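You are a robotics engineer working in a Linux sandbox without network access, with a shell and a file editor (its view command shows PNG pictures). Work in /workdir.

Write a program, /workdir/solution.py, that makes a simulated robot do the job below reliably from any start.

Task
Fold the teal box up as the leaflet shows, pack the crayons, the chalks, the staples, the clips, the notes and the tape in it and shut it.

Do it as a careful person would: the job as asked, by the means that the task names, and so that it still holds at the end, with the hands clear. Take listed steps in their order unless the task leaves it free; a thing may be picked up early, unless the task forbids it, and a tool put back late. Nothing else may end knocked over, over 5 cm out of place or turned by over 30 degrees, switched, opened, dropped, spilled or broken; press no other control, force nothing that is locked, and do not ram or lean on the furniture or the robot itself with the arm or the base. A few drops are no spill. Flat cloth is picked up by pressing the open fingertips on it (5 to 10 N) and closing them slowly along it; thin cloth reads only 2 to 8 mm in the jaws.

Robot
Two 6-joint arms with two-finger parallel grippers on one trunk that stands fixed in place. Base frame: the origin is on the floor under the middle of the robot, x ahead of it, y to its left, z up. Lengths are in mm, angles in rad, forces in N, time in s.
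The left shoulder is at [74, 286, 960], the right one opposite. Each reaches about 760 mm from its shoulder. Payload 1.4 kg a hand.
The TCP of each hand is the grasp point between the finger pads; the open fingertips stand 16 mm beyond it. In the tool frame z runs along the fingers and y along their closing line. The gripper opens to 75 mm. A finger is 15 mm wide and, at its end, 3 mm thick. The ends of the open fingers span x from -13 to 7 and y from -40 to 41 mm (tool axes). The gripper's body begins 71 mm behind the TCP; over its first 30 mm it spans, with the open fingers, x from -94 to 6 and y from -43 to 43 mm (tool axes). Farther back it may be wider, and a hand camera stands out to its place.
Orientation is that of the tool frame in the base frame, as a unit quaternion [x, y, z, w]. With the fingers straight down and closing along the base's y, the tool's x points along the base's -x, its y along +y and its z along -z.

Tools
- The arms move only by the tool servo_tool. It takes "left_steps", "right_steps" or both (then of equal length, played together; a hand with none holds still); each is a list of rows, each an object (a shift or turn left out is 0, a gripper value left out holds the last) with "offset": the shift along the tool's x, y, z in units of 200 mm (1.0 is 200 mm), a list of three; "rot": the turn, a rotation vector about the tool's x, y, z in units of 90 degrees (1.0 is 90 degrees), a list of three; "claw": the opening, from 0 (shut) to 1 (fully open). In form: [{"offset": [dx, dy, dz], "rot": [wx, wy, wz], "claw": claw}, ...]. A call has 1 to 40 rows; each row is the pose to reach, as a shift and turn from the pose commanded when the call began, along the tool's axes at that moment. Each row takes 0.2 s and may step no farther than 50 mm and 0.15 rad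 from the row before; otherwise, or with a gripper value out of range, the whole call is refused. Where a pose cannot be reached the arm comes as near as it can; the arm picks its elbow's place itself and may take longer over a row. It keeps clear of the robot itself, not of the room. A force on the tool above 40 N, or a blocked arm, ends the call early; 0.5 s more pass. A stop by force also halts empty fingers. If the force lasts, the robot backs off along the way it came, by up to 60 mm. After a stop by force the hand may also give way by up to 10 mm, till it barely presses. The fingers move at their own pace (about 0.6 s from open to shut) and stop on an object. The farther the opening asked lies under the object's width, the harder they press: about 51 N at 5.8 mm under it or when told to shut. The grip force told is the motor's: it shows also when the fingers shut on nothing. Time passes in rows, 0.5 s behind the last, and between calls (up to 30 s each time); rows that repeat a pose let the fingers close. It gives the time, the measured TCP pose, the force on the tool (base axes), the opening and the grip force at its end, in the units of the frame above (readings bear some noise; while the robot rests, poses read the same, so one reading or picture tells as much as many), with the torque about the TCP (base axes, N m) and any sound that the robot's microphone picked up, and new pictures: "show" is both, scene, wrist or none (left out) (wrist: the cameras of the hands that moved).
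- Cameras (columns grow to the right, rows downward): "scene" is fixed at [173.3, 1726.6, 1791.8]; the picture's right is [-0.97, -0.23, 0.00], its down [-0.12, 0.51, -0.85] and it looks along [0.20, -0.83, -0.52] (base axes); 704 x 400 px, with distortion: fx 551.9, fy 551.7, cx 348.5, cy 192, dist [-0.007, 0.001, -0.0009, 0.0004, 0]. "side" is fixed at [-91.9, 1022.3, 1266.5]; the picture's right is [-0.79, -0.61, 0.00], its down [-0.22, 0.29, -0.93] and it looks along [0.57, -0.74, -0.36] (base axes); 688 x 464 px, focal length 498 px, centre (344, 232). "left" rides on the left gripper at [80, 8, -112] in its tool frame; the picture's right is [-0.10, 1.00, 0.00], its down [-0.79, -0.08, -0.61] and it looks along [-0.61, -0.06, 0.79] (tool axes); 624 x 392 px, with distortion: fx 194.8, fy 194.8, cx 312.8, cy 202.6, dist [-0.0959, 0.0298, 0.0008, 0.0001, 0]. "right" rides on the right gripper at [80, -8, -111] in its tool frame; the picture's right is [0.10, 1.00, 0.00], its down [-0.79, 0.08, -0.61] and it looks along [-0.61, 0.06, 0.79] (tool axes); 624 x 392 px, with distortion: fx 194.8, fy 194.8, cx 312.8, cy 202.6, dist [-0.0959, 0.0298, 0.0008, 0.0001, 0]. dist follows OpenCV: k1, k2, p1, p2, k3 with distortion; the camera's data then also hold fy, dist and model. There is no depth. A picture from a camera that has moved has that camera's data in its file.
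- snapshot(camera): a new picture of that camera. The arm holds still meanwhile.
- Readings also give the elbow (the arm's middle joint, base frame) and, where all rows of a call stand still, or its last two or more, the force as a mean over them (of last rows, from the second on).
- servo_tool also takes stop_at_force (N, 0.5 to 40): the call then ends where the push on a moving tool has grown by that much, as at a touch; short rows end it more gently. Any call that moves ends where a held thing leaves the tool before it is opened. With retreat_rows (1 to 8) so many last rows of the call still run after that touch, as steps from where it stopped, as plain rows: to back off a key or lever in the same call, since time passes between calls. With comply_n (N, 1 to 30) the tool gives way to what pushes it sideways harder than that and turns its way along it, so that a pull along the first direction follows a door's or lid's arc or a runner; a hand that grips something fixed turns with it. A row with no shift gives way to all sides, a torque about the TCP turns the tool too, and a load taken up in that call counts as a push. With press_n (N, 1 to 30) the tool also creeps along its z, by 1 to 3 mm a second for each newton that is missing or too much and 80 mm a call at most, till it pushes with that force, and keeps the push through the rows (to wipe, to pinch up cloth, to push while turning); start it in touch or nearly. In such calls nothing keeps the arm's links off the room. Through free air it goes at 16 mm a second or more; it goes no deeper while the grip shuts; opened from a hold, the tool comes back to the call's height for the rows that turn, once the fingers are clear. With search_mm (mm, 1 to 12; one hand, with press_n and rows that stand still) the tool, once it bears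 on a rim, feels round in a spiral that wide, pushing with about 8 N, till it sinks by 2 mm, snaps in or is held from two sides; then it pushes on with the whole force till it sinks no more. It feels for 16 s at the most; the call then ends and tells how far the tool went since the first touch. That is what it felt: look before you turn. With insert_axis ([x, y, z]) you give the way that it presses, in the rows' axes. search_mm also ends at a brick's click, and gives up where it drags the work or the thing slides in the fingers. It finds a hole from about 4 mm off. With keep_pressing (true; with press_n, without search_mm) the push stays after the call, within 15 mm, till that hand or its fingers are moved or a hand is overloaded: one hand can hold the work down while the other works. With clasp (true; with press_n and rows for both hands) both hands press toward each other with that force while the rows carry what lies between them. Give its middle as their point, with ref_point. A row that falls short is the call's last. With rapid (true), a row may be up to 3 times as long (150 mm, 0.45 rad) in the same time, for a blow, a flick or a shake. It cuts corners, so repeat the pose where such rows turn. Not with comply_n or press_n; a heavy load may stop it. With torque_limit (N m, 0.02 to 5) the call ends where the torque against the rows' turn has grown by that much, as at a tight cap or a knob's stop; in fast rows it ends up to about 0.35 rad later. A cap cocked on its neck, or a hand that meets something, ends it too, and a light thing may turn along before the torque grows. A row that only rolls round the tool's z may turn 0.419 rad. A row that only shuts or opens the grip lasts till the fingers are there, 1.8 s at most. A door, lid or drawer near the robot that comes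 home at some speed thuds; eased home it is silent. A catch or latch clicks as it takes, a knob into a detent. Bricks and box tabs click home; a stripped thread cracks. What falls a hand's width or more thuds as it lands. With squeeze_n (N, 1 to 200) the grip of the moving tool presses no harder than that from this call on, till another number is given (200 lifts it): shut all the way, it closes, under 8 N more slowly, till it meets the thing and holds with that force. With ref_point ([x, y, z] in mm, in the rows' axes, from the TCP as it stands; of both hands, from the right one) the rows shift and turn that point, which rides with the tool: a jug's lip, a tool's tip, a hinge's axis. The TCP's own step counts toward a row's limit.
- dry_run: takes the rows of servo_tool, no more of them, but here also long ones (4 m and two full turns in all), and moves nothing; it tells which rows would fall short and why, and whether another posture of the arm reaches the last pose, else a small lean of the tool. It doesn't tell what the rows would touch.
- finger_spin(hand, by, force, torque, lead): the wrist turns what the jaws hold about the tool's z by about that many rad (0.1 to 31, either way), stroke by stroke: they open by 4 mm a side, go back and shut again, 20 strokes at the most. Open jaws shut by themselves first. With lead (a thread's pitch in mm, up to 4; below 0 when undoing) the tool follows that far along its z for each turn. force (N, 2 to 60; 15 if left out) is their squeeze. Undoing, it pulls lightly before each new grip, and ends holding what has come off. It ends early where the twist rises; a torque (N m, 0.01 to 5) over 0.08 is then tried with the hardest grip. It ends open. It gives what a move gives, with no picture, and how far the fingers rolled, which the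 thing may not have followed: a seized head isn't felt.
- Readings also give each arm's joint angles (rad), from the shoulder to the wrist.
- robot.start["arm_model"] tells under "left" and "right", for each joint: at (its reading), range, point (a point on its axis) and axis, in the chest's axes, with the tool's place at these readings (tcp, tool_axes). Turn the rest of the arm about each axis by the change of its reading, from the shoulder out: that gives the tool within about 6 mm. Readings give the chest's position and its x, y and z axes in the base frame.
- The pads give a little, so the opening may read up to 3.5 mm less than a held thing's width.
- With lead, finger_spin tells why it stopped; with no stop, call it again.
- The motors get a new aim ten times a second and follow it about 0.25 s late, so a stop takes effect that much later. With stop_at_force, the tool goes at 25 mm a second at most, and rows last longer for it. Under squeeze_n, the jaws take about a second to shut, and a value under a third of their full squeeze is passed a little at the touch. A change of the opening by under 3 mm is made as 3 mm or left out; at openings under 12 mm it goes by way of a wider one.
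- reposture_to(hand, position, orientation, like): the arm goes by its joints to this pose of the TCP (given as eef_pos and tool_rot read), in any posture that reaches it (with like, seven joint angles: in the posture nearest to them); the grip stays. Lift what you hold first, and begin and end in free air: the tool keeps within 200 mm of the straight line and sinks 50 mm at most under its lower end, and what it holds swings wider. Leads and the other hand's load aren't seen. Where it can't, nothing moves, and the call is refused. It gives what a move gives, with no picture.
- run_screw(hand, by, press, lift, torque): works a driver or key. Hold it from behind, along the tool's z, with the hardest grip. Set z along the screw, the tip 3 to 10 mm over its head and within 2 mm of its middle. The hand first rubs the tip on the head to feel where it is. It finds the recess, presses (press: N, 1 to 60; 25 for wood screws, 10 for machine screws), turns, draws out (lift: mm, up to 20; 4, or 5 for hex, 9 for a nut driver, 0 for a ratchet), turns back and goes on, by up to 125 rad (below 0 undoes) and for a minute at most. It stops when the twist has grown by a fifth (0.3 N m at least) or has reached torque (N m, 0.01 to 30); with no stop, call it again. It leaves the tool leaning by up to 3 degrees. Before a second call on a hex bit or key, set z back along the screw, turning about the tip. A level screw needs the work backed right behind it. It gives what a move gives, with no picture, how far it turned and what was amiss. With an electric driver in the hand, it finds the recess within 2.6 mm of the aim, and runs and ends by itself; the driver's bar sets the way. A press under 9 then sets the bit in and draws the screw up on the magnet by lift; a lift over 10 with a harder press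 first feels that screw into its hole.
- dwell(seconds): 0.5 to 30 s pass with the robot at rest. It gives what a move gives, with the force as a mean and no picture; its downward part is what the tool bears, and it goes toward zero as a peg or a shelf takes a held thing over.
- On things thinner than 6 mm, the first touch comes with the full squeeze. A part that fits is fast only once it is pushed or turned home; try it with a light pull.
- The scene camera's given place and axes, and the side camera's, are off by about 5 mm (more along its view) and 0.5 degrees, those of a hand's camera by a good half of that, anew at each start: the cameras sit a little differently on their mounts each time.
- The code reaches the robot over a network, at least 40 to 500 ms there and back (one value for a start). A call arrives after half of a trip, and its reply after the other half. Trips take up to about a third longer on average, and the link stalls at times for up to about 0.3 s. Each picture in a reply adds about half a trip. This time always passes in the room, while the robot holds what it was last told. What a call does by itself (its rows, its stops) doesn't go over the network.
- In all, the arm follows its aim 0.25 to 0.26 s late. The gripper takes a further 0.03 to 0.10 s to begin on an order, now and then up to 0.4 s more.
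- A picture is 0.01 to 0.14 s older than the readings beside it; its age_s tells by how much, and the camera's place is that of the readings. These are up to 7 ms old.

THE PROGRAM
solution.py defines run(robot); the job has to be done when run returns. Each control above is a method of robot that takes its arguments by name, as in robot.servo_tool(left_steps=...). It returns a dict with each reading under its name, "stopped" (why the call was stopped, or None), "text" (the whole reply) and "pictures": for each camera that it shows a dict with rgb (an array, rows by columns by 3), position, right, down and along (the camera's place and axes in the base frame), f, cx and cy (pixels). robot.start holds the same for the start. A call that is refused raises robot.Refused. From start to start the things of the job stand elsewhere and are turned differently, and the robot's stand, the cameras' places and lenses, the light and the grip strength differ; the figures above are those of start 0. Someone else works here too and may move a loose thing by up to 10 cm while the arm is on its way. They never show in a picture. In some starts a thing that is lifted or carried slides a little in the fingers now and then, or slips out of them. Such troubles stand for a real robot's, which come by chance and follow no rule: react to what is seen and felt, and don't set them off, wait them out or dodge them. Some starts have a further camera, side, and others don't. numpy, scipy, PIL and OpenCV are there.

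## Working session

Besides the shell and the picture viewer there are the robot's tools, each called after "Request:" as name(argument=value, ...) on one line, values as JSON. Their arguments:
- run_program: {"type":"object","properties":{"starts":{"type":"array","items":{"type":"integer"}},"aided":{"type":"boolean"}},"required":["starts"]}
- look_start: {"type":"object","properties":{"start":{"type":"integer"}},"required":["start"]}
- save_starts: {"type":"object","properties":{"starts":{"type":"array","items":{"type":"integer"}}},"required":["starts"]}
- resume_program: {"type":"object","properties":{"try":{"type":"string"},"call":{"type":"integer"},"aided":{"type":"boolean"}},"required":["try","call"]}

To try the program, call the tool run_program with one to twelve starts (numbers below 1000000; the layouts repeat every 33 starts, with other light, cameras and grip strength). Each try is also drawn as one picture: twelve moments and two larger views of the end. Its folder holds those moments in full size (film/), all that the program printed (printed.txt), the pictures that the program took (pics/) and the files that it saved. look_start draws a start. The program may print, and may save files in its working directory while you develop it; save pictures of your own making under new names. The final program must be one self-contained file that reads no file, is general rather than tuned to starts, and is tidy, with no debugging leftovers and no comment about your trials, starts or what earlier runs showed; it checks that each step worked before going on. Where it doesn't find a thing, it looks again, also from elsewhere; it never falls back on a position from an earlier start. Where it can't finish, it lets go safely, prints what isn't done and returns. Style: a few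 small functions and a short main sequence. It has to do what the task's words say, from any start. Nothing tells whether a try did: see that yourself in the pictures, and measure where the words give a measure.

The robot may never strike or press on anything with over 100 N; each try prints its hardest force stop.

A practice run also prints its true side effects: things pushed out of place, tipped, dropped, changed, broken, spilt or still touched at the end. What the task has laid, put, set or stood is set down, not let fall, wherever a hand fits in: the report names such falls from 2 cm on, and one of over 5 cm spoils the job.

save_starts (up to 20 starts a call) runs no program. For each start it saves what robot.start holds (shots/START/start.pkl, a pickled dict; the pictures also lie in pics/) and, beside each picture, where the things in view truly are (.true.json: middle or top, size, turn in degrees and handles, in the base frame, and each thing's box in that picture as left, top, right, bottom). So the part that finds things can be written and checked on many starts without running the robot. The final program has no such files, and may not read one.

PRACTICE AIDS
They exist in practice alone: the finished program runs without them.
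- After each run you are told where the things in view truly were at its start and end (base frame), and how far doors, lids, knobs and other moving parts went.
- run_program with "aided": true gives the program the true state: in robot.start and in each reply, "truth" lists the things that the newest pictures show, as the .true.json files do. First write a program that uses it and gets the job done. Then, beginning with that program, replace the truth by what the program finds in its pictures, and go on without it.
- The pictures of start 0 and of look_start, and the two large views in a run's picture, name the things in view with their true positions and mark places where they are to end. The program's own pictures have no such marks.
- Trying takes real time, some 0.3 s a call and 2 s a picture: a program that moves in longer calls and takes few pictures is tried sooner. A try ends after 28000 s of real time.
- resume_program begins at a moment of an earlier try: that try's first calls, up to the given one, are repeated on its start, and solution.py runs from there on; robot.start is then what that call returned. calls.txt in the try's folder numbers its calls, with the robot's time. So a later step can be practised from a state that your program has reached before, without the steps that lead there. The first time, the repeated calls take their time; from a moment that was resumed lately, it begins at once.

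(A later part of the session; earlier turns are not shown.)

```bash
cd /workdir; cat src/a_geom.py; sed -n 1,70p src/c_box.py; cat dbg.py
```

```text
"""Fold a mailer box up from its flat blank, pack six things in it and shut it.

Lengths are in mm, forces in N and angles in degrees (joints in rad).  The box frame lies on the table under the
middle of the box's floor, with y toward the lid.  The hands' cameras measure the box before and after each step.
"""
import collections
import contextlib
import itertools
import re

import cv2
import numpy as np
from numpy.linalg import inv, norm
from scipy.ndimage import map_coordinates
from scipy.optimize import least_squares, minimize
from scipy.sparse import coo_matrix
from scipy.sparse.csgraph import dijkstra
from scipy.spatial import ConvexHull, cKDTree
from scipy.spatial.transform import Rotation

X, Y, Z = np.eye(3)
TABLE = 740.0


class Failed(Exception):
    """A step did not work, even when tried again."""


class Stopped(Exception):
    """A move ended early."""


def require(done, trouble):
    if not done:
        raise Failed(trouble)


# ---------------------------------------------------------------- geometry

def rot(vector):
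    return cv2.Rodrigues(np.asarray(vector, float))[0]


def rotvec(matrix):
    return Rotation.from_matrix(matrix).as_rotvec()


def pose(matrix=np.eye(3), point=(0, 0, 0)):
    result = np.eye(4)
    result[:3, :3], result[:3, 3] = matrix, point
    return result


def shift(x, y, z):
    return pose(point=(x, y, z))


def turn(axis, angle, about=(0, 0, 0)):
    matrix = rot(np.multiply(axis, np.radians(angle)))
    return pose(matrix, about - matrix @ about)


def apply(frame, points):
    return np.asarray(points, float) @ frame[:3, :3].T + frame[:3, 3]


def spots_at(poses, points):
    """The points as carried by each of the poses."""
    return np.swapaxes(poses[..., :3, :3] @ np.transpose(points) + poses[..., :3, 3:], -1, -2)


def blend(a, b, part):
    return pose(a[:3, :3] @ rot(rotvec(a[:3, :3].T @ b[:3, :3]) * part), a[:3, 3] + (b[:3, 3] - a[:3, 3]) * part)


def apart(a, b):
    """The distance and the angle between two poses."""
    return norm(a[:3, 3] - b[:3, 3]), np.degrees(norm(rotvec(a[:3, :3].T @ b[:3, :3])))


def on_table(x, y, yaw):
    return shift(x, y, TABLE) @ turn(Z, yaw)


def heading(vector):
    return np.degrees(np.arctan2(vector[1], vector[0]))


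def place_of(frame):
    return np.array([frame[0, 3], frame[1, 3], heading(frame[:, 0])])


def wrap(angle):
    return (angle + 180) % 360 - 180


def cos_sin(angle):
    return np.cos(np.radians(angle)), np.sin(np.radians(angle))


def unit(vectors):
    return vectors / np.maximum(norm(vectors, axis=-1, keepdims=True), 1e-9)
# ---------------------------------------------------------------- the box and how it is seen

CARD = 3.0


def mirrored(half):
    return half + [(-x, y) for x, y in reversed(half)]


def blank():
    """The panels: name -> parent, outward direction, distance of the hinge, outline."""
    panels = {
        'floor': (None, Y, 0, mirrored([(106.5, -74), (106.5, 74)])),
        'front wall': ('floor', -Y, 74, mirrored([(106.5, -119.1), (106.5, -74)])),
        'wall top': ('front wall', -Y, 119.1, mirrored([(103.9, -125.9), (103.9, -119.1)])),
        'inner wall': ('wall top', -Y, 125.9, mirrored(
            [(42, -169), (42, -172), (77, -172), (77, -169), (101.3, -169), (103.7, -125.9)])),
        'back wall': ('floor', Y, 74, mirrored([(106.5, 74), (106.5, 118.8)])),
        'lid': ('back wall', Y, 118.8, mirrored([(102.3, 118.8), (102.3, 257)])),
        'tuck': ('lid', Y, 257, mirrored([(97.8, 257), (85.4, 294.1)]))}
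    right = {
        'side': ('floor', X, 106.5, [(106.5, -70.7), (152, -70.7), (152, 70.7), (106.5, 70.7)]),
        'front ear': ('side', -Y, 70.7, [(109.5, -70.7), (109.5, -129.4), (140, -129.4), (150, -109.7), (150, -70.7)]),
        'back ear': ('side', Y, 70.7, [(150, 70.7), (150, 103.6), (140, 123.3), (109.5, 123.3), (109.5, 70.7)]),
        'wing': ('lid', X, 102.3, [(102.3, 126), (112, 130.5), (121, 137), (130.5, 149.5), (139.2, 166.8),
                                   (139.2, 236), (102.3, 251.2)])}
    for side, sign in (('right ', 1), ('left ', -1)):
        for name, (parent, outward, hinge, outline) in right.items():
            panels[side + name] = (side + parent if parent == 'side' else parent, outward * [sign, 1, 1], hinge,
                                   [(sign * x, y) for x, y in outline[::sign]])
    return panels


PANELS = blank()
NAMES = list(PANELS)
SIDES = ['left side', 'right side']
HINGES = np.array([outward * distance + Z * CARD / 2 for _, outward, distance, _ in PANELS.values()])
HINGE_AXES = np.array([np.cross(outward, Z) for _, outward, _, _ in PANELS.values()])
SLOTS = [[(x, -70), (x, -65), (x + 36.5, -65), (x + 36.5, -70)] for x in (-77.5, 41)]


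def panel_map():
    """Which panel lies where in the flat blank, in cells of a quarter millimetre."""
    cells = np.full((2000, 1300), 255, np.uint8)
    for index, outline in [*enumerate(panel[3] for panel in PANELS.values()), *((255, slot) for slot in SLOTS)]:
        cv2.fillPoly(cells, [np.int32((np.add(outline, [162, 190]) * 4).round())], index)
    return cells


def rim_points():
    """Points along the panels' rims in the flat blank: their panels, places and directions."""
    found = []
    for index, outline in [*enumerate(panel[3] for panel in PANELS.values()), *((0, slot) for slot in SLOTS)]:
        corners = np.c_[outline, np.full(len(outline), CARD / 2)]
        for a, b in zip(corners, np.roll(corners, -1, 0)):
            count = int(norm(b - a) / 5) if norm(b - a) > 9 else 0
            found += [(index, a + (b - a) * (k + 0.5) / count, unit(b - a)) for k in range(count)]
    return map(np.array, zip(*found))


def owners(points):
    """The panels in which these points of the flat blank lie."""
    column, row = np.clip(points[..., 0] * 4 + 648.5, 0, 1299), np.clip(points[..., 1] * 4 + 760.5, 0, 1999)
    return PANEL_MAP.take(np.int32(row) * 1300 + np.int32(column))


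PANEL_MAP = panel_map()
RIM_PANEL, RIM_POINT, RIM_ALONG = rim_points()
RIM_CREASE = owners(RIM_POINT + np.cross(RIM_ALONG, Z)) < 255

from sol import *
import sol
np.set_printoptions(precision=1,suppress=True,linewidth=200)
def overlay(v,frame,angles,sc=1.5,text=''):
    im=np.ascontiguousarray(cv2.resize(np.clip(v.rgb*1.5*(.7+.3*v.clear[...,None]),0,255).astype(np.uint8),None,fx=sc,fy=sc,interpolation=cv2.INTER_CUBIC)[:,:,::-1])
    for u in visible_rim(v,inv(v.pose)@frame@panel_frames(angles))[2]: cv2.circle(im,tuple(np.int32(((u+.5)*sc-.5)*8)),8,(0,0,255),-1,cv2.LINE_AA,3)
    cv2.putText(im,text,(5,20),0,.7,(0,255,255),2); return im
import pickle,time,sys
LIMIT=[1e18]
class Proxy:
    """counts calls, keeps truth"""
    def __init__(s,rb,n=0,T=None): s.rb=rb; s.start=rb.start; s.Refused=rb.Refused; s.n=n; s.T=T or {}; s.fresh={}; s.note(rb.start)
    def note(s,r):
        s.r=r
        if r.get('truth'): s.fresh={t['name'].replace('teal box ',''):t for t in r['truth']}; s.T.update(s.fresh)
    def __getattr__(s,f):
        def call(**k):
            if time.time()>LIMIT[0]: raise TimeoutError
            r=getattr(s.rb,f)(**k); s.n+=1; s.note(r)
            ex=[l for l in r['text'].split('\n') if l and not l.startswith(('left_','right_','chest','time_s','left joints','right joints','stops so far'))]
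            if f=='servo_tool' and (ex or r['stopped']): print('  !',s.n,[e[:150] for e in ex])
            return r
        return call
    def ang(s):
        b=s.fresh.get('teal box'); sh=lambda k:''.join(w[0] for w in k.split()) if ' ' in k else k
        return ' '.join(f"{sh(k)}:{t['now']:.0f}" for k,t in s.fresh.items() if abs(t.get('now',0))>=1)+(f" box {b['centre'][0]:.0f},{b['centre'][1]:.0f},{b['centre'][2]:.0f} {b['yaw']:.0f} t{b['tilt']:.0f}" if b else '')
View.__getstate__=lambda s:{k:v for k,v in s.__dict__.items() if k in('pose','focal','centre','dist','clear')}
Job.__getstate__=lambda s:{k:v for k,v in s.__dict__.items() if k!='robot'}
SH=lambda k:''.join(w[0] for w in k.split()) if ' ' in k else k
_fit=sol.fit_box; LAST={}
def fit_box_(*a,**k):
    r=_fit(*a,**k); LAST[id(r[0])]=r; return r
sol.fit_box=fit_box_
_measure=sol.measure
def measure_(job,arm,view,*a,**k):
    before=job.frame; LAST.clear(); res=_measure(job,arm,view,*a,**k); ok=res is not None; rb=job.robot; r=LAST.get(id(job.frame)) or list(LAST.values())[-1]
    p=arm.tip()[:3,3]; d=apply(job.frame@inv(before),p)-p
    if VERB[0] or not ok: print(f"{rb.n} see{arm.name[0]} {'ok' if ok else 'BAD'} {r[3]:.2f}/{np.divide(*Coverage(view,r[0],r[1]).mismatch(r[1])):.2f} d{d}",*[f'{SH(k)}:{v:.0f}' for k,v in r[1].items() if abs(v)>2],'|',rb.ang())
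    cv2.imwrite(f'k_{rb.n:03d}_{arm.name}.jpg',overlay(view,r[0],r[1],1,f'{rb.n} see')); pickle.dump((view.pose,np.packbits(view.clear),before,r,dict(rb.T),arm.tip()),open(f'm_{rb.n:03d}.pkl','wb'))
    return res
sol.measure=measure=measure_; VERB=[1]
def keep(rb,cam,tag):
    r=rb.snapshot(camera=cam); im=np.ascontiguousarray(np.clip(r['pictures'][cam]['rgb'][:,:,::-1]*1.5,0,255).astype(np.uint8)); cv2.putText(im,f'{rb.n} {tag}',(5,20),0,.7,(0,255,255),2); cv2.imwrite(f'k_{rb.n:03d}_{cam}.jpg',im)
def trace(job,arm,tag,cam=None):
    if job is None or arm is None: return print('  ',tag)
    rb=job.robot
    if tag.startswith(('choose','arrange')): return print('  ',arm.name,tag)
    if TRACE[0]: keep(rb,cam or arm.name,tag)
    print(rb.n,tag,arm.name[0],job.local(arm)[:3,3],'F',arm.force@job.frame[:3,:3],'o',arm.opening,rb.ang() if TRACE[0] else '')
sol.trace=trace; TRACE=[1]
def mark(job,tag=''):
    rb=job.robot; pickle.dump((job,rb.n,rb.T),open(f'st_{rb.n}.pkl','wb')); print(f'== {rb.n} {tag}')
sol.mark=mark
def begin(robot,src=None):
    if not src: return Job(Proxy(robot))
    job,n,T=pickle.load(open(f'/workdir/runs/{src[0]}/st_{src[1]}.pkl','rb')); job.robot=Proxy(robot,n,T)
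    if getattr(job,'airspace',None) is None: stub_map(job,283,(545,-195,40),(700,330))
    job.__dict__.setdefault('things',{}); job.__dict__.setdefault('packed',[])
    if type(robot).__name__=='Mock': robot.sync(job)
    return job

def lag(job,arm,tag=''):
    arm.note(job.robot.dwell(seconds=0.5)); a,b=arm.tip(),arm.tip(arm.joints); print(job.robot.n,'lag',tag,arm.name,(a-b)[:3,3],np.degrees(rotvec(a[:3,:3]@b[:3,:3].T)))

def stub_map(job,edge,board,leaf):
    g=np.dstack([*np.mgrid[:250,:350]*4+MAP_CORNER[:,None,None],np.zeros((250,350))])
    q=apply(inv(on_table(*board)),g); bad=(abs(q[...,0])<105)&(abs(q[...,1])<130)|(g[...,0]>leaf[0])&(g[...,1]>leaf[1])
    job.edge=edge; job.clearing=cv2.distanceTransform(np.uint8(~bad),cv2.DIST_L2,5)*4
    job.airspace=cv2.distanceTransform(np.uint8(~((g[...,0]>leaf[0])&(g[...,1]>leaf[1]))),cv2.DIST_L2,5)*4

def full(robot,src=None,steps=None,minutes=999):
    """whole job with a log file; prints a short summary"""
    import builtins,traceback,io
    LIMIT[0]=time.time()+60*minutes; out=sys.stdout; sys.stdout=log=open('log.txt','w',buffering=1); notes=[]; t0=time.time()
    def wrapstep(name):
        f=getattr(sol,name)
        def g(job,*a,**k):
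            n=job.robot.n; print(f'#### {n} {name}',*[x for x in a if isinstance(x,str)]); r=f(job,*a,**k)
            if name in TOP: notes.append(f'{name[:9]}:{job.robot.n}'); mark(job,name)
            return r
        setattr(sol,name,g)
    TOP=('get_bearings','fold_sides','fold_front','lock_wall','fold_back','pack_all','shut_lid')
    for name in TOP+('crease','fold_ear','raise_wall','pack','recover','seek','roll_flap','lower_lid'): wrapstep(name)
    try:
        if src or steps:
            job=begin(robot,src); job.__dict__.setdefault('clicks',0)
            for st in steps: sol.persist(job,getattr(sol,st) if isinstance(st,str) else st)
        else: sol.run(Proxy(robot))
    except Exception: traceback.print_exc(file=log)
    sys.stdout=out; log.close(); L=open('log.txt').read().split('\n')
    print(*notes,f'{time.time()-t0:.0f}s stops',sum('stopped in' in l for l in L),'BAD',sum(' BAD ' in l for l in L)); print(L[-2][:200])

def resumed(robot,cands,**k):
    """cands: {(run,call): steps}"""
    def t(run,call): return [float(re.search(r'([\d.]+) s',l)[1]) for l in open(f'/workdir/runs/{run}/calls.txt') if l.split()[0]==str(call)][0]
    src=min(cands,key=lambda c:abs(t(*c)-robot.start['time_s'])); print(src,t(*src),robot.start['time_s']); full(robot,src,cands[src],**k)
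```

```bash
cd /workdir; for s in 24 4 26 47 12 33 50 63 42; do d=runs/094_start$s; [ -d $d ] && { echo "== $s"; grep -A3 -E '^[0-9]+ ear ' $d/log.txt | grep -E ' ear |see' | cut -c1-230; }; done | head -120; ls runs | grep 094
```

```text
== 24
286 ear 200 [-0.5  0.3 -0.8] [ 0.9  0.4 -0.3] l [-82.4 -37.7  24.7] F [-1.1 -0.6 -1.5] o 0.0 lfe:146 ls:82 rs:97 rbe:-45 box 370,284,741 -169 t0
292 seer ok 0.97/0.01 d[ 1.1  0.2 -1.9] rs:96 rfe:-45 rbe:-45 ls:86 lfe:77 lbe:-44 | rs:97 rbe:-45 ls:83 lfe:76 rfe:-45 box 370,284,742 -169 t0
295 seer ok 0.97/0.01 d[ 0.7 -0.4 -0.1] rs:96 rfe:-45 rbe:-45 ls:85 lfe:78 lbe:-44 | rs:97 rbe:-45 ls:83 rfe:-45 lfe:76 lbe:-45 box 370,284,742 -169 t0
321 ear 300 [ 0.2  0.2 -1. ] [-0.5  0.9  0. ] l [ 83.7 -30.3  19. ] F [-1.7 -4.1  0.5] o 0.0 rfe:151 rs:89 ls:84 lbe:-45 lfe:76 box 423,227,741 115 t0
327 seer ok 0.93/0.01 d[0.6 2.9 6. ] rs:91 rfe:80 rbe:-44 ls:84 lfe:78 lbe:-44 | ls:84 lfe:76 lbe:-45 rs:88 rfe:79 rbe:-45 box 423,227,742 115 t0
330 seer ok 0.91/0.01 d[-0.   0.2 -0.7] rs:90 rfe:80 rbe:-44 ls:84 lfe:80 lbe:-44 | ls:84 lbe:-45 lfe:76 rs:88 rfe:79 rbe:-45 box 423,227,742 115 t0
428 ear 80 [-0.2 -0.1 -1. ] [-0.2 -1.   0.2] l [-81.1  32.9  19.3] F [-0.   3.3 -0.9] o 0.0 lbe:150 rs:92 ls:91 rfe:90 iw:88 fw:89 wt:91 box 357,199,741 -95 t0
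434 seer ok 0.96/0.01 d[-3.2  7.2  2.5] fw:90 wt:90 iw:90 rs:90 rfe:90 rbe:-43 ls:90 lfe:90 lbe:80 | wt:91 iw:88 fw:89 rfe:90 rs:92 lfe:90 ls:91 box 357,199,741 -95 t0
437 seer ok 0.95/0.01 d[-0.3  0.6  2.9] fw:90 wt:90 iw:90 rs:90 rfe:90 rbe:-44 ls:90 lfe:90 lbe:79 | wt:91 iw:88 fw:89 rfe:90 rs:92 lfe:90 ls:91 rbe:-45 box 357,199,741 -95 t0
473 ear 20 [ 0.4 -0.3 -0.8] [-0.9 -0.4 -0.3] l [81.7 36.4 24.4] F [ 1.4 -0.8 -1.1] o 0.0 rbe:150 lfe:90 rs:91 ls:91 iw:88 fw:89 wt:91 box 433,204,741 55 t0
479 seer ok 0.97/0.01 d[3.2 0.6 0.1] fw:90 wt:90 iw:90 rs:90 rfe:90 rbe:80 ls:90 lfe:90 lbe:78 | wt:91 iw:88 fw:89 lfe:90 ls:91 lbe:78 rfe:90 rs:91 box 433,204,741 55 t0
482 seer ok 0.97/0.01 d[ 2.6 -2.9  0. ] fw:90 wt:90 iw:90 rs:90 rfe:90 rbe:81 ls:90 lfe:90 lbe:79 | wt:91 iw:88 fw:89 lfe:90 ls:91 lbe:78 rfe:90 rs:91 box 433,204,741 55 t0
== 4
283 ear 180 [-0.5  0.3 -0.8] [ 0.9  0.1 -0.5] l [-79.8 -38.8  24.2] F [-0.4 -2.7 -1. ] o 0.0 lfe:144 ls:84 rs:96 rbe:-45 box 342,315,741 172 t0
289 seer ok 0.80/0.02 d[-1.  -0.5  2.3] rs:96 rfe:-43 rbe:-46 ls:92 lfe:82 lbe:-42 | rs:96 rbe:-45 ls:85 lfe:75 rfe:-44 lbe:-45 box 342,315,741 172 t0
292 seer ok 0.87/0.02 d[ 1.4  2.5 -2.2] rs:95 rfe:-42 rbe:-46 ls:88 lfe:81 lbe:-41 | rs:96 rbe:-45 ls:85 lfe:75 rfe:-44 lbe:-45 box 342,315,741 172 t0
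321 ear 260 [ 0.2  0.1 -1. ] [0.2 1.  0.2] l [ 83.6 -32.6  19.7] F [-1.8 -2.7 -0.8] o 0.0 rfe:154 rs:90 ls:85 lbe:-45 lfe:75 box 421,231,741 112 t0
327 seer ok 0.87/0.01 d[0.  7.1 5. ] rs:92 rfe:78 rbe:-46 ls:85 lfe:78 lbe:-44 | ls:85 lfe:75 lbe:-45 rs:90 rfe:80 rbe:-45 box 421,231,742 112 t0
330 seer ok 0.84/0.01 d[-0.5  0.  -1.1] rs:91 rfe:80 rbe:-46 ls:85 lfe:79 lbe:-44 | ls:85 lbe:-45 lfe:75 rs:90 rfe:80 rbe:-45 box 421,231,742 112 t0
== 26
185 ear 200 [-0.5  0.3 -0.8] [ 0.9  0.4 -0.3] l [-83.5 -32.9  27.8] F [-1.1  0.1  0.9] o 0.0 lfe:152 ls:83 rs:94 rbe:-37 lbe:-39 box 364,269,741 -111 t0
191 seer ok 0.98/0.01 d[-0.5  4.3 -4.4] rs:93 rfe:-37 rbe:-36 ls:87 lfe:76 lbe:-40 | rfe:-37 lfe:80 rs:94 ls:83 rbe:-37 box 364,269,742 -111 t0
194 seer ok 0.99/0.01 d[ 2.7 -2.5  0. ] rs:93 rfe:-37 rbe:-36 ls:85 lfe:81 lbe:-41 | rfe:-37 rs:94 lfe:80 ls:83 rbe:-37 box 364,269,742 -111 t0
230 ear 320 [ 0.3  0.2 -0.9] [-0.7  0.7 -0.1] l [ 81.4 -33.3  21.3] F [ 0.1  3.5 -0.3] o 0.0 rfe:148 rs:84 ls:83 lbe:-39 lfe:80 box 411,241,741 99 t0
236 seer ok 0.92/0.01 d[ 2.6  1.1 -2.2] rs:88 rfe:76 rbe:-38 ls:84 lfe:82 lbe:-39 | ls:83 lfe:80 rs:85 lbe:-39 rfe:78 rbe:-37 box 411,241,742 99 t0
239 seer ok 0.91/0.01 d[-2.8  1.9  0.6] rs:87 rfe:76 rbe:-39 ls:84 lfe:83 lbe:-39 | ls:83 lfe:80 lbe:-39 rs:85 rfe:78 rbe:-37 box 411,241,742 99 t0
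== 47
275 ear 260 [-0.2  0.1 -1. ] [0.2 1.  0.1] r [-86.6 -36.3  20.3] F [-3.  -0.9  0.6] o 0.0 lfe:149 ls:91 rs:97 rbe:-45 box 375,106,741 43 t0
281 seel ok 0.96/0.01 d[ 1.2 -2.7  2. ] rs:98 rfe:-45 rbe:-46 ls:92 lfe:79 lbe:-46 | rs:97 ls:91 rbe:-45 lfe:78 rfe:-45 lbe:-45 box 375,106,742 43 t0
284 seel ok 0.94/0.01 d[5.6 2.9 0.6] rs:98 rfe:-46 rbe:-46 ls:89 lfe:80 lbe:-44 | ls:91 lfe:78 lbe:-45 box 375,106,742 43 t0
309 ear 320 [ 0.3  0.2 -0.9] [-0.7  0.7 -0.1] l [ 83.5 -33.   22.9] F [0.9 2.7 1.2] o 0.0 rfe:153 rs:86 ls:91 lbe:-45 lfe:78 box 406,168,741 103 t0
315 seer ok 0.86/0.01 d[4.4 4.7 2.1] rs:90 rfe:68 rbe:-46 ls:90 lfe:81 lbe:-45 | ls:91 lfe:78 lbe:-45 rs:86 rfe:79 rbe:-45 box 406,168,742 103 t0
318 seer ok 0.90/0.02 d[ 2.7 -3.4  0.6] rs:88 rfe:81 rbe:-46 ls:91 lfe:82 lbe:-45 | ls:91 lbe:-45 lfe:78 rs:86 rfe:79 rbe:-45 box 406,168,742 103 t0
== 12
219 ear 160 [-0.5  0.4 -0.8] [ 0.8 -0.2 -0.6] l [-79.  -35.1  25.1] F [-0.6 -1.7  0.9] o 0.0 lfe:145 rs:97 ls:87 rbe:-45 box 367,223,741 -98 t0
225 seer ok 0.97/0.01 d[ 3.2  5.7 -0.2] rs:96 rfe:-46 rbe:-44 ls:90 lfe:80 lbe:-43 | rfe:-44 lfe:78 rs:97 ls:87 rbe:-45 box 367,223,742 -98 t0
228 seer ok 0.96/0.01 d[ 2.  -1.3 -0.8] rs:96 rfe:-46 rbe:-44 ls:88 lfe:68 lbe:-43 | rfe:-44 lfe:78 rs:97 ls:87 rbe:-45 box 367,223,742 -98 t0
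264 ear 320 [ 0.3  0.2 -0.9] [-0.7  0.7 -0.1] l [ 82.  -30.8  22.2] F [1.4 2.3 0.7] o 0.0 rfe:150 rs:87 ls:88 lbe:-45 rbe:-45 box 388,285,741 127 t0
270 seer ok 0.93/0.01 d[4.6 3.6 8. ] rs:89 rfe:82 rbe:-43 ls:89 lfe:70 lbe:-45 | ls:88 lfe:78 lbe:-45 rs:87 rfe:80 rbe:-44 box 388,285,741 127 t0
273 seer ok 0.91/0.01 d[-0.5  0.9 -0.3] rs:89 rfe:82 rbe:-43 ls:88 lfe:69 lbe:-45 | ls:88 lbe:-45 lfe:78 rs:87 rfe:80 rbe:-44 box 388,285,741 127 t0
375 ear 80 [-0.2 -0.1 -1. ] [-0.2 -1.   0.2] l [-80.1  31.6  20.8] F [-0.2  2.2 -1.3] o 0.0 lbe:147 rs:90 ls:90 rfe:90 iw:94 fw:89 wt:86 box 323,253,741 -83 t0
381 seer ok 0.94/0.01 d[-2.5  6.9  4.2] fw:90 wt:90 iw:90 rs:90 rfe:90 rbe:-45 ls:90 lfe:90 lbe:82 | wt:86 iw:94 fw:89 rfe:90 rs:90 lfe:90 ls:90 box 323,253,741 -83 t0
384 seer ok 0.94/0.01 d[-0.1 -0.3 -0.5] fw:90 wt:90 iw:90 rs:90 rfe:90 rbe:-44 ls:90 lfe:90 lbe:80 | wt:86 iw:94 fw:89 rfe:90 rs:90 lfe:90 ls:90 rbe:-44 box 323,253,741 -83 t0
423 ear 20 [ 0.5 -0.3 -0.8] [-0.9 -0.4 -0.3] l [82.1 35.6 26.5] F [ 1.8 -1.7 -0.7] o 0.0 rbe:152 lfe:90 rs:90 ls:90 iw:94 fw:89 wt:86 box 420,197,741 51 t0
429 seer ok 0.96/0.01 d[ 0.5  0.8 -2. ] fw:90 wt:90 iw:90 rs:90 rfe:90 rbe:83 ls:90 lfe:90 lbe:79 | wt:86 iw:94 fw:89 lfe:90 ls:90 lbe:78 rfe:90 rs:90 box 420,197,741 51 t0
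432 seer ok 0.96/0.01 d[ 3.4 -0.7 -0.4] fw:90 wt:90 iw:90 rs:90 rfe:90 rbe:82 ls:90 lfe:90 lbe:79 | wt:86 iw:94 fw:89 lfe:90 ls:90 lbe:78 rfe:90 rs:90 box 420,197,741 51 t0
== 33
316 ear 200 [-0.5  0.3 -0.8] [ 0.9  0.4 -0.3] l [-83.  -37.5  25.9] F [-1.7 -1.4 -1.2] o 0.0 lfe:146 ls:82 rs:97 rbe:-45 box 327,291,741 -161 t0
322 seer ok 0.96/0.02 d[-2.3  1.5  1.1] rs:96 rfe:-45 rbe:-45 ls:86 lfe:75 lbe:-44 | rs:97 rbe:-45 ls:83 lfe:76 rfe:-45 lbe:-45 box 327,291,742 -161 t0
325 seer ok 0.96/0.01 d[ 0.3 -0.4  1. ] rs:96 rfe:-44 rbe:-45 ls:85 lfe:77 lbe:-45 | rs:97 rbe:-45 ls:83 rfe:-45 lfe:76 lbe:-45 box 327,291,742 -161 t0
354 ear 280 [ 0.2  0.2 -1. ] [-0.2  1.   0.1] l [ 83.6 -32.9  18.7] F [ 0.3 -0.5 -1.1] o 0.0 rfe:151 rs:90 ls:85 lbe:-45 lfe:76 box 404,208,741 110 t0
360 seer ok 0.92/0.01 d[-4.9  3.8  4.9] rs:92 rfe:77 rbe:-45 ls:85 lfe:79 lbe:-44 | ls:85 lfe:76 lbe:-45 rs:90 rfe:79 box 404,209,741 110 t0
363 seer ok 0.93/0.02 d[1.2 0.2 1. ] rs:91 rfe:81 rbe:-45 ls:84 lfe:80 lbe:-44 | ls:85 lbe:-45 lfe:76 rs:90 rfe:79 rbe:-45 box 404,209,741 110 t0
452 ear 80 [-0.2 -0.1 -1. ] [-0.2 -1.   0.2] l [-81.2  34.1  19.7] F [-0.2  2.  -1.8] o 0.0 lbe:151 rs:91 ls:90 rfe:90 iw:88 fw:89 wt:91 box 317,266,741 -85 t0
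458 seer ok 0.92/0.01 d[-4.5  4.8  5.9] fw:90 wt:90 iw:90 rs:90 rfe:90 rbe:-44 ls:90 lfe:90 lbe:83 | wt:91 iw:88 fw:89 rfe:90 rs:91 lfe:90 ls:90 box 317,266,741 -85 t0
461 seer ok 0.92/0.01 d[0.6 0.  1.3] fw:90 wt:90 iw:90 rs:90 rfe:90 rbe:-44 ls:90 lfe:90 lbe:81 | wt:91 iw:88 fw:89 rfe:90 rs:91 lfe:90 ls:90 rbe:-45 box 317,266,741 -85 t0
497 ear 20 [ 0.5 -0.3 -0.8] [-0.9 -0.4 -0.3] l [82.  31.8 26.4] F [-0.2  3.1  0. ] o 0.0 rbe:155 lfe:90 rs:91 ls:90 iw:88 fw:89 wt:91 box 398,94,741 51 t0
503 seer ok 0.85/0.01 d[-1.1 -0.7 -2.5] fw:90 wt:90 iw:90 rs:90 rfe:90 rbe:72 ls:90 lfe:90 lbe:76 | lbe:79 rbe:81 ls:90 wt:91 iw:88 rs:91 box 398,94,741 51 t0
506 seer ok 0.95/0.01 d[ 2.5 -4.1  1.7] fw:90 wt:90 iw:90 rs:90 rfe:90 rbe:83 ls:90 lfe:90 lbe:78 | wt:91 iw:88 fw:89 lfe:90 ls:90 lbe:79 rfe:90 rs:91 box 398,94,741 51 t0
== 50
224 ear 180 [-0.5  0.4 -0.8] [ 0.9  0.1 -0.5] l [-80.1 -35.2  25. ] F [ 0.5 -2.   0.8] o 0.0 lfe:146 ls:87 rs:97 rbe:-45 box 368,143,741 -118 t0
230 seer ok 0.97/0.01 d[ 5.6  4.9 -0.1] rs:96 rfe:-47 rbe:-45 ls:89 lfe:77 lbe:-45 | rs:97 rbe:-45 ls:87 lfe:76 rfe:-45 box 368,143,742 -118 t0
233 seer ok 0.97/0.01 d[1.6 0.6 1. ] rs:96 rfe:-47 rbe:-45 ls:88 lfe:77 lbe:-45 | rfe:-45 rs:97 lfe:76 ls:87 rbe:-45 box 368,143,742 -118 t0
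256 ear 320 [ 0.3  0.2 -0.9] [-0.7  0.7 -0.1] l [ 82.8 -35.   22.9] F [1.5 1.2 0.4] o 0.0 rfe:151 rs:85 ls:88 lbe:-45 rbe:-45 box 446,235,741 137 t0
262 seer ok 0.85/0.02 d[ 2.3  0.1 10.9] rs:95 rfe:62 rbe:-43 ls:88 lfe:77 lbe:-44 | ls:88 rs:86 lfe:76 lbe:-45 rfe:79 rbe:-45 box 446,235,741 137 t0
265 seer ok 0.91/0.01 d[ 4.6  1.4 -0.7] rs:90 rfe:78 rbe:-41 ls:89 lfe:78 lbe:-44 | ls:88 lbe:-45 lfe:76 rs:86 rfe:79 rbe:-45 box 446,235,741 137 t0
357 ear 80 [-0.2 -0.1 -1. ] [-0.2 -1.   0.2] l [-80.9  29.7  21.3] F [ 0.7  2.6 -0.3] o 0.0 lbe:153 ls:90 rs:90 rfe:90 iw:96 fw:89 wt:83 box 331,228,741 -89 t0
363 seer ok 0.94/0.02 d[2.9 6.9 5.6] fw:90 wt:90 iw:90 rs:90 rfe:90 rbe:-45 ls:90 lfe:90 lbe:81 | wt:83 iw:96 fw:89 rfe:90 rs:90 lfe:90 ls:90 box 331,228,741 -89 t0
366 seer ok 0.94/0.01 d[ 2.  -0.5 -0.2] fw:90 wt:90 iw:90 rs:90 rfe:90 rbe:-45 ls:90 lfe:90 lbe:83 | wt:83 iw:96 fw:89 rfe:90 rs:90 lfe:90 ls:90 rbe:-45 box 331,228,741 -89 t0
402 ear 20 [ 0.5 -0.3 -0.8] [-0.9 -0.4 -0.3] l [81.2 38.4 25.7] F [ 0.4 -0.2 -0.4] o 0.0 rbe:149 lfe:90 rs:90 ls:90 iw:96 fw:89 wt:83 box 427,108,741 46 t0
408 seer ok 0.99/0.01 d[ 1.5  1.2 -2.3] fw:90 wt:90 iw:90 rs:90 rfe:90 rbe:78 ls:90 lfe:90 lbe:80 | lbe:80 rbe:77 ls:90 wt:83 iw:96 rs:90 box 427,108,741 46 t0
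411 seer ok 0.95/0.01 d[ 2.1 -4.5 -0.1] fw:90 wt:90 iw:90 rs:90 rfe:90 rbe:78 ls:90 lfe:90 lbe:80 | wt:83 iw:96 fw:89 lfe:90 ls:90 lbe:80 rfe:90 rs:90 box 427,108,741 46 t0
== 63
275 ear 160 [-0.5  0.4 -0.8] [ 0.8 -0.2 -0.6] l [-80.2 -36.5  23.8] F [-0.9 -1.9 -1.3] o 0.0 lfe:148 ls:84 rs:94 rbe:-36 box 373,294,741 164 t0
281 seer ok 0.85/0.03 d[-2.7 -4.6 -2.8] rs:94 rfe:-35 rbe:-37 ls:93 lfe:83 lbe:-43 | rs:94 rbe:-36 ls:84 lfe:78 lbe:-45 rfe:-36 box 373,294,741 164 t0
284 seer ok 0.89/0.02 d[-3.1  4.2 -2.2] rs:94 rfe:-35 rbe:-37 ls:89 lfe:82 lbe:-42 | rs:94 rbe:-36 ls:84 lfe:78 lbe:-45 box 373,294,741 164 t0
313 ear 300 [ 0.2  0.2 -1. ] [-0.5  0.9  0. ] l [ 85.3 -30.3  19. ] F [-1.3 -2.5 -1.5] o 0.0 rfe:152 rs:88 ls:84 lbe:-45 lfe:78 box 423,209,741 119 t0
319 seer ok 0.95/0.01 d[-0.7  5.7  1.6] rs:89 rfe:82 rbe:-35 ls:85 lfe:81 lbe:-45 | ls:84 lfe:78 lbe:-45 rs:88 rfe:79 rbe:-36 box 423,209,742 119 t0
322 seer ok 0.96/0.02 d[-0.1  0.2  0.5] rs:89 rfe:82 rbe:-35 ls:85 lfe:81 lbe:-45 | ls:84 lbe:-45 lfe:78 rs:88 rfe:79 rbe:-36 box 423,209,742 119 t0
414 ear 120 [-0.2 -0.2 -1. ] [ 0.5 -0.9  0. ] l [-84.2  31.5  19. ] F [-0.4  3.6 -1. ] o 0.0 lbe:148 rs:90 ls:90 rfe:90 iw:92 fw:89 wt:87 box 381,243,741 -93 t0
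420 seer ok 0.88/0.01 d[-2.9  7.  -1.6] fw:90 wt:90 iw:90 rs:90 rfe:90 rbe:-36 ls:90 lfe:90 lbe:80 | wt:87 iw:92 fw:89 rfe:90 rs:90 lfe:90 ls:90 box 381,243,741 -93 t0
423 seer ok 0.95/0.01 d[-1.4 -0.   2.3] fw:90 wt:90 iw:90 rs:90 rfe:90 rbe:-36 ls:90 lfe:90 lbe:78 | wt:87 iw:92 fw:89 rfe:90 rs:90 lfe:90 ls:90 rbe:-36 box 381,243,741 -93 t0
459 ear 20 [ 0.5 -0.3 -0.8] [-0.9 -0.4 -0.3] l [83.1 35.6 26. ] F [ 1.2 -1.3 -0.9] o 0.0 rbe:154 lfe:90 rs:90 ls:90 iw:92 fw:89 wt:87 box 427,221,741 56 t0
465 seer ok 0.97/0.01 d[-1.7  3.1 -0.4] fw:90 wt:90 iw:90 rs:90 rfe:90 rbe:82 ls:90 lfe:90 lbe:78 | wt:87 iw:92 fw:89 lfe:90 ls:90 lbe:77 rfe:90 rs:90 box 427,221,741 56 t0
468 seer ok 0.97/0.01 d[ 3.2 -3.9 -1.9] fw:90 wt:90 iw:90 rs:90 rfe:90 rbe:82 ls:90 lfe:90 lbe:78 | wt:87 iw:92 fw:89 lfe:90 ls:90 lbe:77 rfe:90 rs:90 box 427,221,741 56 t0
== 42
219 ear 180 [-0.5  0.4 -0.8] [ 0.9  0.1 -0.5] l [-80.7 -33.3  25.8] F [-0.3 -0.7  0.5] o 0.0 lfe:149 ls:87 rs:92 rbe:-31 fw:-2 box 397,286,741 -92 t0
225 seer ok 0.89/0.01 d[1.3 6.9 1.3] rs:90 rfe:-25 rbe:-29 ls:90 lfe:64 lbe:-45 | fw:-2 rfe:-31 lfe:80 rs:92 ls:87 rbe:-31 box 396,285,741 -92 t0
228 seer ok 0.94/0.01 d[ 3.6 -0.9 -1.1] rs:90 rfe:-25 rbe:-29 ls:89 lfe:64 lbe:-45 | rfe:-31 fw:-2 lfe:80 rs:92 ls:87 rbe:-31 box 396,285,741 -92 t0
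245 ear 180 [-0.6  0.3 -0.8] [ 0.8  0.1 -0.5] l [-84.  -32.   24.7] F [-0.4 -2.1  1.1] o 0.0 lfe:156 ls:87 rs:92 rbe:-31 fw:-2 lbe:-45 box 398,287,741 -91 t0
251 seer ok 0.95/0.01 d[1.5 6.8 4.8] rs:90 rfe:-25 rbe:-29 ls:88 lfe:86 lbe:-44 | fw:-2 rfe:-31 lfe:86 rs:92 ls:87 rbe:-31 box 397,287,741 -92 t0
254 seer ok 0.97/0.01 d[ 3.2 -1.2 -0.5] rs:90 rfe:-25 rbe:-30 ls:88 lfe:86 lbe:-45 | fw:-2 rfe:-31 lfe:86 rs:92 ls:87 rbe:-31 box 397,287,741 -92 t0
287 ear 320 [ 0.3  0.2 -0.9] [-0.7  0.7 -0.1] l [ 84.8 -32.7  20.9] F [1.6 0.8 0.5] o 0.0 rfe:151 rs:83 ls:87 lbe:-45 rbe:-31 box 450,231,741 134 t0
293 seer ok 0.86/0.01 d[1.4 2.1 2. ] rs:85 rfe:95 rbe:-29 ls:88 lfe:90 lbe:-44 | ls:87 lfe:86 rs:83 lbe:-45 rfe:80 rbe:-31 box 450,231,741 134 t0
296 seer ok 0.88/0.01 d[ 1.6 -0.9  0.4] rs:85 rfe:94 rbe:-29 ls:89 lfe:90 lbe:-44 | ls:87 lbe:-45 lfe:86 rs:83 rfe:80 rbe:-31 box 450,231,741 134 t0
474 ear 100 [-0.2 -0.2 -1. ] [ 0.2 -1.   0.1] l [-84.7  31.2  17.9] F [ 2.   3.4 -1.8] o 0.0 lbe:154 ls:90 rs:90 rfe:90 iw:94 fw:89 wt:86 box 444,230,741 -51 t0
480 seer ok 0.89/0.02 d[0.4 2.8 1.8] fw:90 wt:90 iw:90 rs:90 rfe:90 rbe:-30 ls:90 lfe:90 lbe:87 | wt:86 iw:94 fw:89 rfe:90 rs:90 lfe:90 ls:90 lbe:82 box 443,230,741 -51 t0
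483 seer ok 0.92/0.01 d[ 3.1 -1.7 -1.1] fw:90 wt:90 iw:90 rs:90 rfe:90 rbe:-30 ls:90 lfe:90 lbe:86 | wt:86 iw:94 fw:89 rfe:90 rs:90 lfe:90 ls:90 lbe:82 box 443,230,741 -51 t0
519 ear 320 [ 0.5 -0.4 -0.8] [-0.6  0.5 -0.6] l [82.8 33.9 27.4] F [-0.   1.6  1.2] o 0.0 rbe:157 ls:90 rs:90 lfe:90 lbe:82 iw:94 fw:89 wt:86 box 469,205,741 53 t0
525 seer ok 0.98/0.01 d[ 0.3  1.5 -1.1] fw:90 wt:90 iw:90 rs:90 rfe:90 rbe:83 ls:90 lfe:90 lbe:83 | lbe:82 ls:90 rbe:84 wt:86 iw:94 fw:89 box 469,205,741 53 t0
528 seer ok 0.95/0.01 d[ 3.1 -2.  -0.6] fw:90 wt:90 iw:90 rs:90 rfe:90 rbe:83 ls:90 lfe:90 lbe:82 | lbe:82 ls:90 wt:86 rbe:84 iw:94 lfe:90 fw:89 box 469,205,741 53 t0
094_start12
094_start24
094_start25
094_start26
094_start31
094_start33
094_start4
094_start42
094_start47
094_start50
094_start63
094_start7
```

```bash
cd /workdir; sed -n 244,274p src/d_arm.py; cat src/e_look.py
```

```text
                      for piece in range(pieces)]
            last = {arm: command for arm, (command, _) in order.items()}
        for index in range(0, len(steps), 40):
            batch = steps[index:index + 40]
            reply = self.robot.servo_tool(**{arm.name + '_steps': arm.rows([step[arm] for step in batch]) for arm in last}, **options)
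            self.note(reply)
            slipped = re.search(r'row (\d+).*held thing left', reply['text'])
            if slipped and not any(arm.load for arm in self.arms):
                held = {arm: (arm.command, arm.gap) for arm in self.arms}
                for arm in self.arms:
                    arm.command = arm.measured
                    self.anchor(arm)
                return self.send([{**held, **step} for step in steps[index + int(slipped[1]):] or [steps[-1]]], options)
            stopped = 'now the measured one' in reply['text']
            if stopped or 'out of reach' in reply['text']:
                for arm in self.arms if stopped else last:
                    arm.most_give = max(arm.most_give - 7 * (arm in last and 'blocked' in reply['text']), 70)
                    arm.margin = min(arm.margin + 8 * (arm in last and "robot's body" in reply['text']), 64)
                    arm.restart(stopped)
                raise Stopped

    def anchor(self, arm):
        """Tell the arm its whole pose anew: after a stop it is not known exactly what it aims at."""
        self.note(self.robot.reposture_to(
            hand=arm.name, position=list(arm.command[:3, 3]), like=list(np.insert(arm.read, 2, 0)),
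            orientation=list(Rotation.from_matrix(arm.command[:3, :3]).as_quat())))

    def move(self, arm, aims, step=25, **options):
        self.play({arm: arm.line(aims, step)}, **options)

    def wait(self, seconds):
# ---------------------------------------------------------------- looking at the box

GLANCES = [(5, 0), (25, 0), (10, 60), (10, -60)]             # the hand's pitch and roll when it looks at the box


def placed(frame, aims):
    """Aims given in the box frame, for the box in this frame."""
    return [Aim(frame @ local, gap, frame[:3, :3] @ push) for local, gap, push in aims]


class Job(Rig):
    """The rig with what is known of the box and its surroundings."""

    def __init__(self, robot):
        super().__init__(robot)
        self.frame = on_table(400, 200, -90)
        self.angles = dict.fromkeys(NAMES, 0.0)
        self.things, self.misfit = {}, np.zeros(len(NAMES))
        self.edge = self.clearing = self.airspace = None

    def holds(self, arm):
        """Whether an arm has a thing in its jaws."""
        return arm.load is not None and abs(arm.opening + 1 - THINGS[arm.load].size[1]) < 6

    def local(self, arm):
        """An arm's fingertips in the box frame."""
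        return inv(self.frame) @ arm.tip()

    def panel(self, name, changes={}):
        """A panel's pose in the box frame, with some angles changed."""
        return panel_frames({**self.angles, **changes})[NAMES.index(name)]

    def rim(self, changes={}):
        return carried(panel_frames({**self.angles, **changes})[RIM_PANEL], RIM_POINT)

    def raised(self, but=(), changes={}):
        """Points on the rims of the panels that stand off the table, in the box frame."""
        wanted = (self.rim(changes)[:, 2] > 8) & ~np.isin(RIM_PANEL, [NAMES.index(name) for name in but])
        return np.vstack([-Z * 1e3, self.rim(changes)[wanted][::2]])

    def travel(self, arm, target, gap=None):
        """Go to a pose, by way of a height at which the hand clears the box unless it is near.  A load is kept low."""
        def ends(height):
            return [shift(0, 0, max(TABLE + height - spot[2, 3], 0)) @ spot for spot in (arm.goal, target)]

        def is_clear(height):
            route = arm.tip(np.linspace(*map(arm.nearest, ends(height)), 16))
            return clearance(inv(self.frame) @ route, JAWS, self.rim()[::2]).min() > 25

        top = 0 if max(apart(arm.goal, target)) < 20 else int(max(self.rim()[:, 2].max(), 40)) + 35
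        start, end = ends(next(filter(is_clear, range(85, top, 15) if arm.load else ()), top))
        self.play({arm: arm.line([Aim(start)], 35) + arm.swing(end, gap) + arm.line([Aim(target)], 35)})

    def aims(self, poses, gap=None, down=0):
        return [Aim(self.frame @ local, gap, -down * Z) for local in poses]

    def placed(self, aims):
        return placed(self.frame, aims)

    def from_shoulder(self, arm, point, pitch=0, roll=0):
        """The pose in the box frame at a point of it, leaning away from the arm's shoulder."""
        return pointing(point, heading(point - apply(inv(self.frame), arm.shoulder)), pitch, roll)


def measure(job, arm, view, guesses=({},), scores=0, tilt=1.0):
    """Fit the box to a view, which adds to the scores of the guesses at its angles; gives them if it shows well."""
    pivot, place, unsure = job.local(arm)[:3, 3], place_of(job.frame), list(guesses[0])
    loose = {name: 4 if name in unsure else 2 for name in NAMES if name in unsure or 4 < abs(job.angles[name]) != 90}
    for patch in (patch for name in THINGS for patch in patches(view, name)):
        view.hide(patch, 4)
    for widely in (False, True):
        if widely:
            around = itertools.product(range(-120, 121, 30), range(-120, 121, 30), range(-36, 37, 12))
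            place = search_box([view], job.angles, place + np.array(list(around)))[0]
        frame = fit_box(view, on_table(*place), job.angles, {}, (24, 16, 8), pivot, tilt, unsure)[0]
        frame, angles, _, _ = fit_box(view, frame, job.angles, loose, (8, 4), pivot, tilt, unsure)
        total = scores + (evidence(view, frame, angles, guesses) if unsure else np.zeros(1))
        angles.update(guesses[total.argmax()])
        frame, angles, spread, share = fit_box(view, on_table(*place_of(frame)), angles, loose, (8, 6, 4, 2), pivot, tilt)
        wrong, seen = Coverage(view, frame, angles).mismatch(angles)
        if share - 4 * wrong / seen > 0.55 and spread[3:6].max() < max(4, pivot[2] / 30):
            job.frame, job.angles = frame, angles
            return total
    panels, _, pixels, normals = visible_rim(view, inv(view.pose) @ frame @ panel_frames(angles))
    job.misfit += np.bincount(panels, 1.0 - 2 * teal_edges(view, pixels, normals, 2)[1], len(NAMES))


def viewpoint(job, arm, guesses, visited):
    """A new pose of the hand from which much of the box shows, and the rim of the panel in question tells its angle."""
    name = next(iter(guesses[0]), 'floor')
    middle = job.rim()[np.isin(RIM_PANEL, NAMES.index(name))].mean(0) * [0.8, 0.8, 0]
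    height = max(job.rim(guess)[:, 2].max() for guess in (guesses[0], guesses[len(guesses) // 2], guesses[-1])) + 60
    poses = job.frame @ np.array([job.from_shoulder(arm, middle + [x, y, max(height, 140 + 12 * len(visited))], pitch, roll)
                                  for x in (-90, 0, 90) for y in (-90, 0, 90) for pitch, roll in GLANCES])
    bent = panel_frames({**job.angles, name: job.angles[name] + 8 * (name != 'floor')})

    def worth(hand):
        camera, eye = inv(hand @ arm.mount) @ job.frame, apply(inv(job.frame) @ hand, arm.mount[:3, 3])
        panels, flat, pixels, normals = visible_rim(arm.lens, camera @ panel_frames(job.angles))
        shifts = abs(((arm.lens.project(carried((camera @ bent)[panels], flat)) - pixels) * normals).sum(1))
        likeness = max([(unit(eye - middle) @ unit(before - middle)) for before in visited], default=0)
        return (np.sqrt(np.minimum(shifts[panels == NAMES.index(name)] / 4, 1).sum()) + 0.3 * np.sqrt(len(panels))
                - apart(arm.goal, hand)[1] / 100 - 60 * max(likeness - 0.88, 0)), eye

    hardship = strain(arm.room(poses)) + 3 * intrusion(job, poses)
    best = max(poses[hardship <= hardship.min() + 6], key=lambda hand: worth(hand)[0])
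    visited.append(worth(best)[1])
    return best


def examine(job, arm, guesses=({},), patient=True):
    """Look from one place after another till the pictures agree on a guess at the box's angles; tells whether it showed."""
    scores, shown, visited, before = np.zeros(len(guesses)), 0, [], dict(job.angles)
    firsts = np.array([next(iter(guess.values()), 0) for guess in guesses])
    job.angles.update(guesses[len(guesses) // 2])
    job.misfit = np.zeros(len(NAMES))
    for index in range(6):
        attempt(job, job.travel, arm, viewpoint(job, arm, guesses, visited))
        total = measure(job, arm, job.picture(arm), guesses, scores)
        if total is not None:
            scores, shown = total, shown + 1
            rivals = scores[abs(firsts - firsts[scores.argmax()]) > 10]
            trace(job, None, f'evidence {firsts[scores.argmax()]:.0f} by {scores.max() - rivals.max(initial=-999):.0f}')
            if not len(rivals) or shown > 1 and scores.max() - rivals.max() > 44 - 12 * shown:
                return True
        elif index == 2 and patient and not shown:
            name = NAMES[job.misfit[1:].argmax() + 1]
            if examine(job, arm, outcomes(job, name, -48 * ('ear' in name), 108), False) and name in guesses[0]:
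                return True
    job.angles = job.angles if shown else before
    return shown > 0


def outcomes(job, name, low, high):
    """Guesses at a panel's angle.  A side that was pressed far over has pushed its unfolded ears outward."""
    ears = [ear for ear in NAMES if PANELS[ear][0] == name and name in SIDES and job.angles[ear] < 8]
    return [{name: angle, **dict.fromkeys(ears, splay)} for angle in np.arange(low, high + 1, 4.0)
            for splay in ((0, -12, -24, -36, -48) if ears and angle > 74 else (0,))]


def look(job, arm):
    """Measure the box from where the hand is, or else from above; tells by how much it was off there."""
    here, before = arm.goal[:3, 3], job.frame
    require(measure(job, arm, job.picture(arm)) is not None or examine(job, arm), 'the box was lost from sight')
    return norm(apply(job.frame @ inv(before), here) - here)


def hover(job, arm, local, gap, height=60):
    """Bring the hand over a pose in the box frame, measuring the box from there till it stays put."""
    for _ in range(4):
        job.travel(arm, job.frame @ shift(0, 0, height) @ local, gap)
        if look(job, arm) < 12:
            return job.travel(arm, job.frame @ shift(0, 0, height) @ local, gap)
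    raise Failed('the box does not lie still')


def park(job, arm):
    if apart(arm.goal, arm.parked)[0] > 20:
        job.travel(arm, arm.parked)


def recover(job):
    """After a stop: let go, raise the hands that are near the box, apart if need be, and tell each arm its pose anew."""
    def move(arm, *aims):
        with contextlib.suppress(Stopped):
            job.move(arm, aims, squeeze_n=GRIP if job.holds(arm) else 200)

    for arm in job.arms:
        move(arm, *[Aim(None, 0 if job.holds(arm) else min(arm.opening + 25, JAWS))] * 3)
    for aside, arm in itertools.product((0, 0.4, 1), job.arms):
        rise, away = TABLE + 150 - arm.goal[2, 3], unit((arm.goal - job.other(arm).goal)[:3, 3] * [1, 1, 0])
        if rise > 10:
            move(arm, Aim(shift(*rise * (Z + aside * away)) @ arm.goal))
    for arm in job.arms:
        try:
            job.anchor(arm)
        except job.robot.Refused:
            with contextlib.suppress(Stopped, job.robot.Refused):
                park(job, arm)
                job.anchor(arm)


def attempt(job, step, *details):
    """Do a step; if a move of it is cut short, get the hands free."""
    try:
        step(*details)
    except Stopped:
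        recover(job)


def find_blank(job):
    """Find the flat blank in the first pictures, or else in new ones from above the table."""
    pictures = job.robot.start['pictures']
    views = [arm.view(pictures[arm.name]) for arm in job.arms]
    views += [View(picture) for name, picture in pictures.items() if name not in ('left', 'right')]
    places = list(itertools.product(range(250, 650, 50), range(-400, 500, 50), range(0, 360, 20)))
    for yaw in (-25, 0, -50, None):
        place, cover = search_box(views, job.angles, places)
        if cover > 0.4:
            job.frame = on_table(*place)
            return
        if yaw is not None:
            job.travel(job.left, pointing(job.left.shoulder + apply(turn(Z, yaw), [330, 0, 40]), yaw, 25))
            views = [job.picture(job.left)]
    raise Failed('the box was not found')


def calibrate(job, reach):
    """Learn both cameras' mounts and both arms' joint offsets from pictures of the flat blank, taken within a reach."""
    seen = []
    for arm, side in zip(job.arms, (1, -1)):
        views = []
        for back, height, pitch, roll in ((0, 170, 15, 0), (20, 110, 10, 60), (0, 100, 40, 10), (60, 120, 10, -60)):
            point = np.maximum(job.frame[:3, 3], [400, -np.inf, 0]) + Z * height
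            inward = (arm.shoulder - point) * [1, 1, 0]
            short = max(norm(inward) - reach, 0)
            point = apply(inv(job.frame), point + (back + short) * unit(inward))
            job.travel(arm, job.frame @ job.from_shoulder(arm, point, pitch, roll * side / (1 + short / 250)), JAWS)
            views.append(job.picture(arm))
            if measure(job, arm, views[-1], tilt=4) is not None:
                seen.append((arm, arm.read, inv(job.frame) @ views[-1].pose, place_of(job.frame)))
                job.frame = on_table(*place_of(job.frame))
        arm.fit_mount(views)
        park(job, arm)
    if any(sum(sight[0] is arm for sight in seen) < 2 for arm in job.arms):
        return False

    def misses(x):
        job.left.offsets, job.right.offsets = x[:6] / 20, x[6:12] / 20
        pairs = [(arm.tip(read), on_table(*x[12:]) @ camera @ inv(arm.mount)) for arm, read, camera, _ in seen]
        return np.concatenate([x[:12]] + [np.r_[(a - b)[:3, 3], 200 * rotvec(a[:3, :3] @ b[:3, :3].T)] for a, b in pairs])

    best = least_squares(misses, np.r_[np.zeros(12), seen[0][3]], loss='soft_l1', f_scale=2).x
    job.frame, worst = on_table(*best[12:]), abs(misses(best)[12:]).max()
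    for arm in job.arms:
        arm.goal = arm.tip(arm.joints)
    return worst < 6
```

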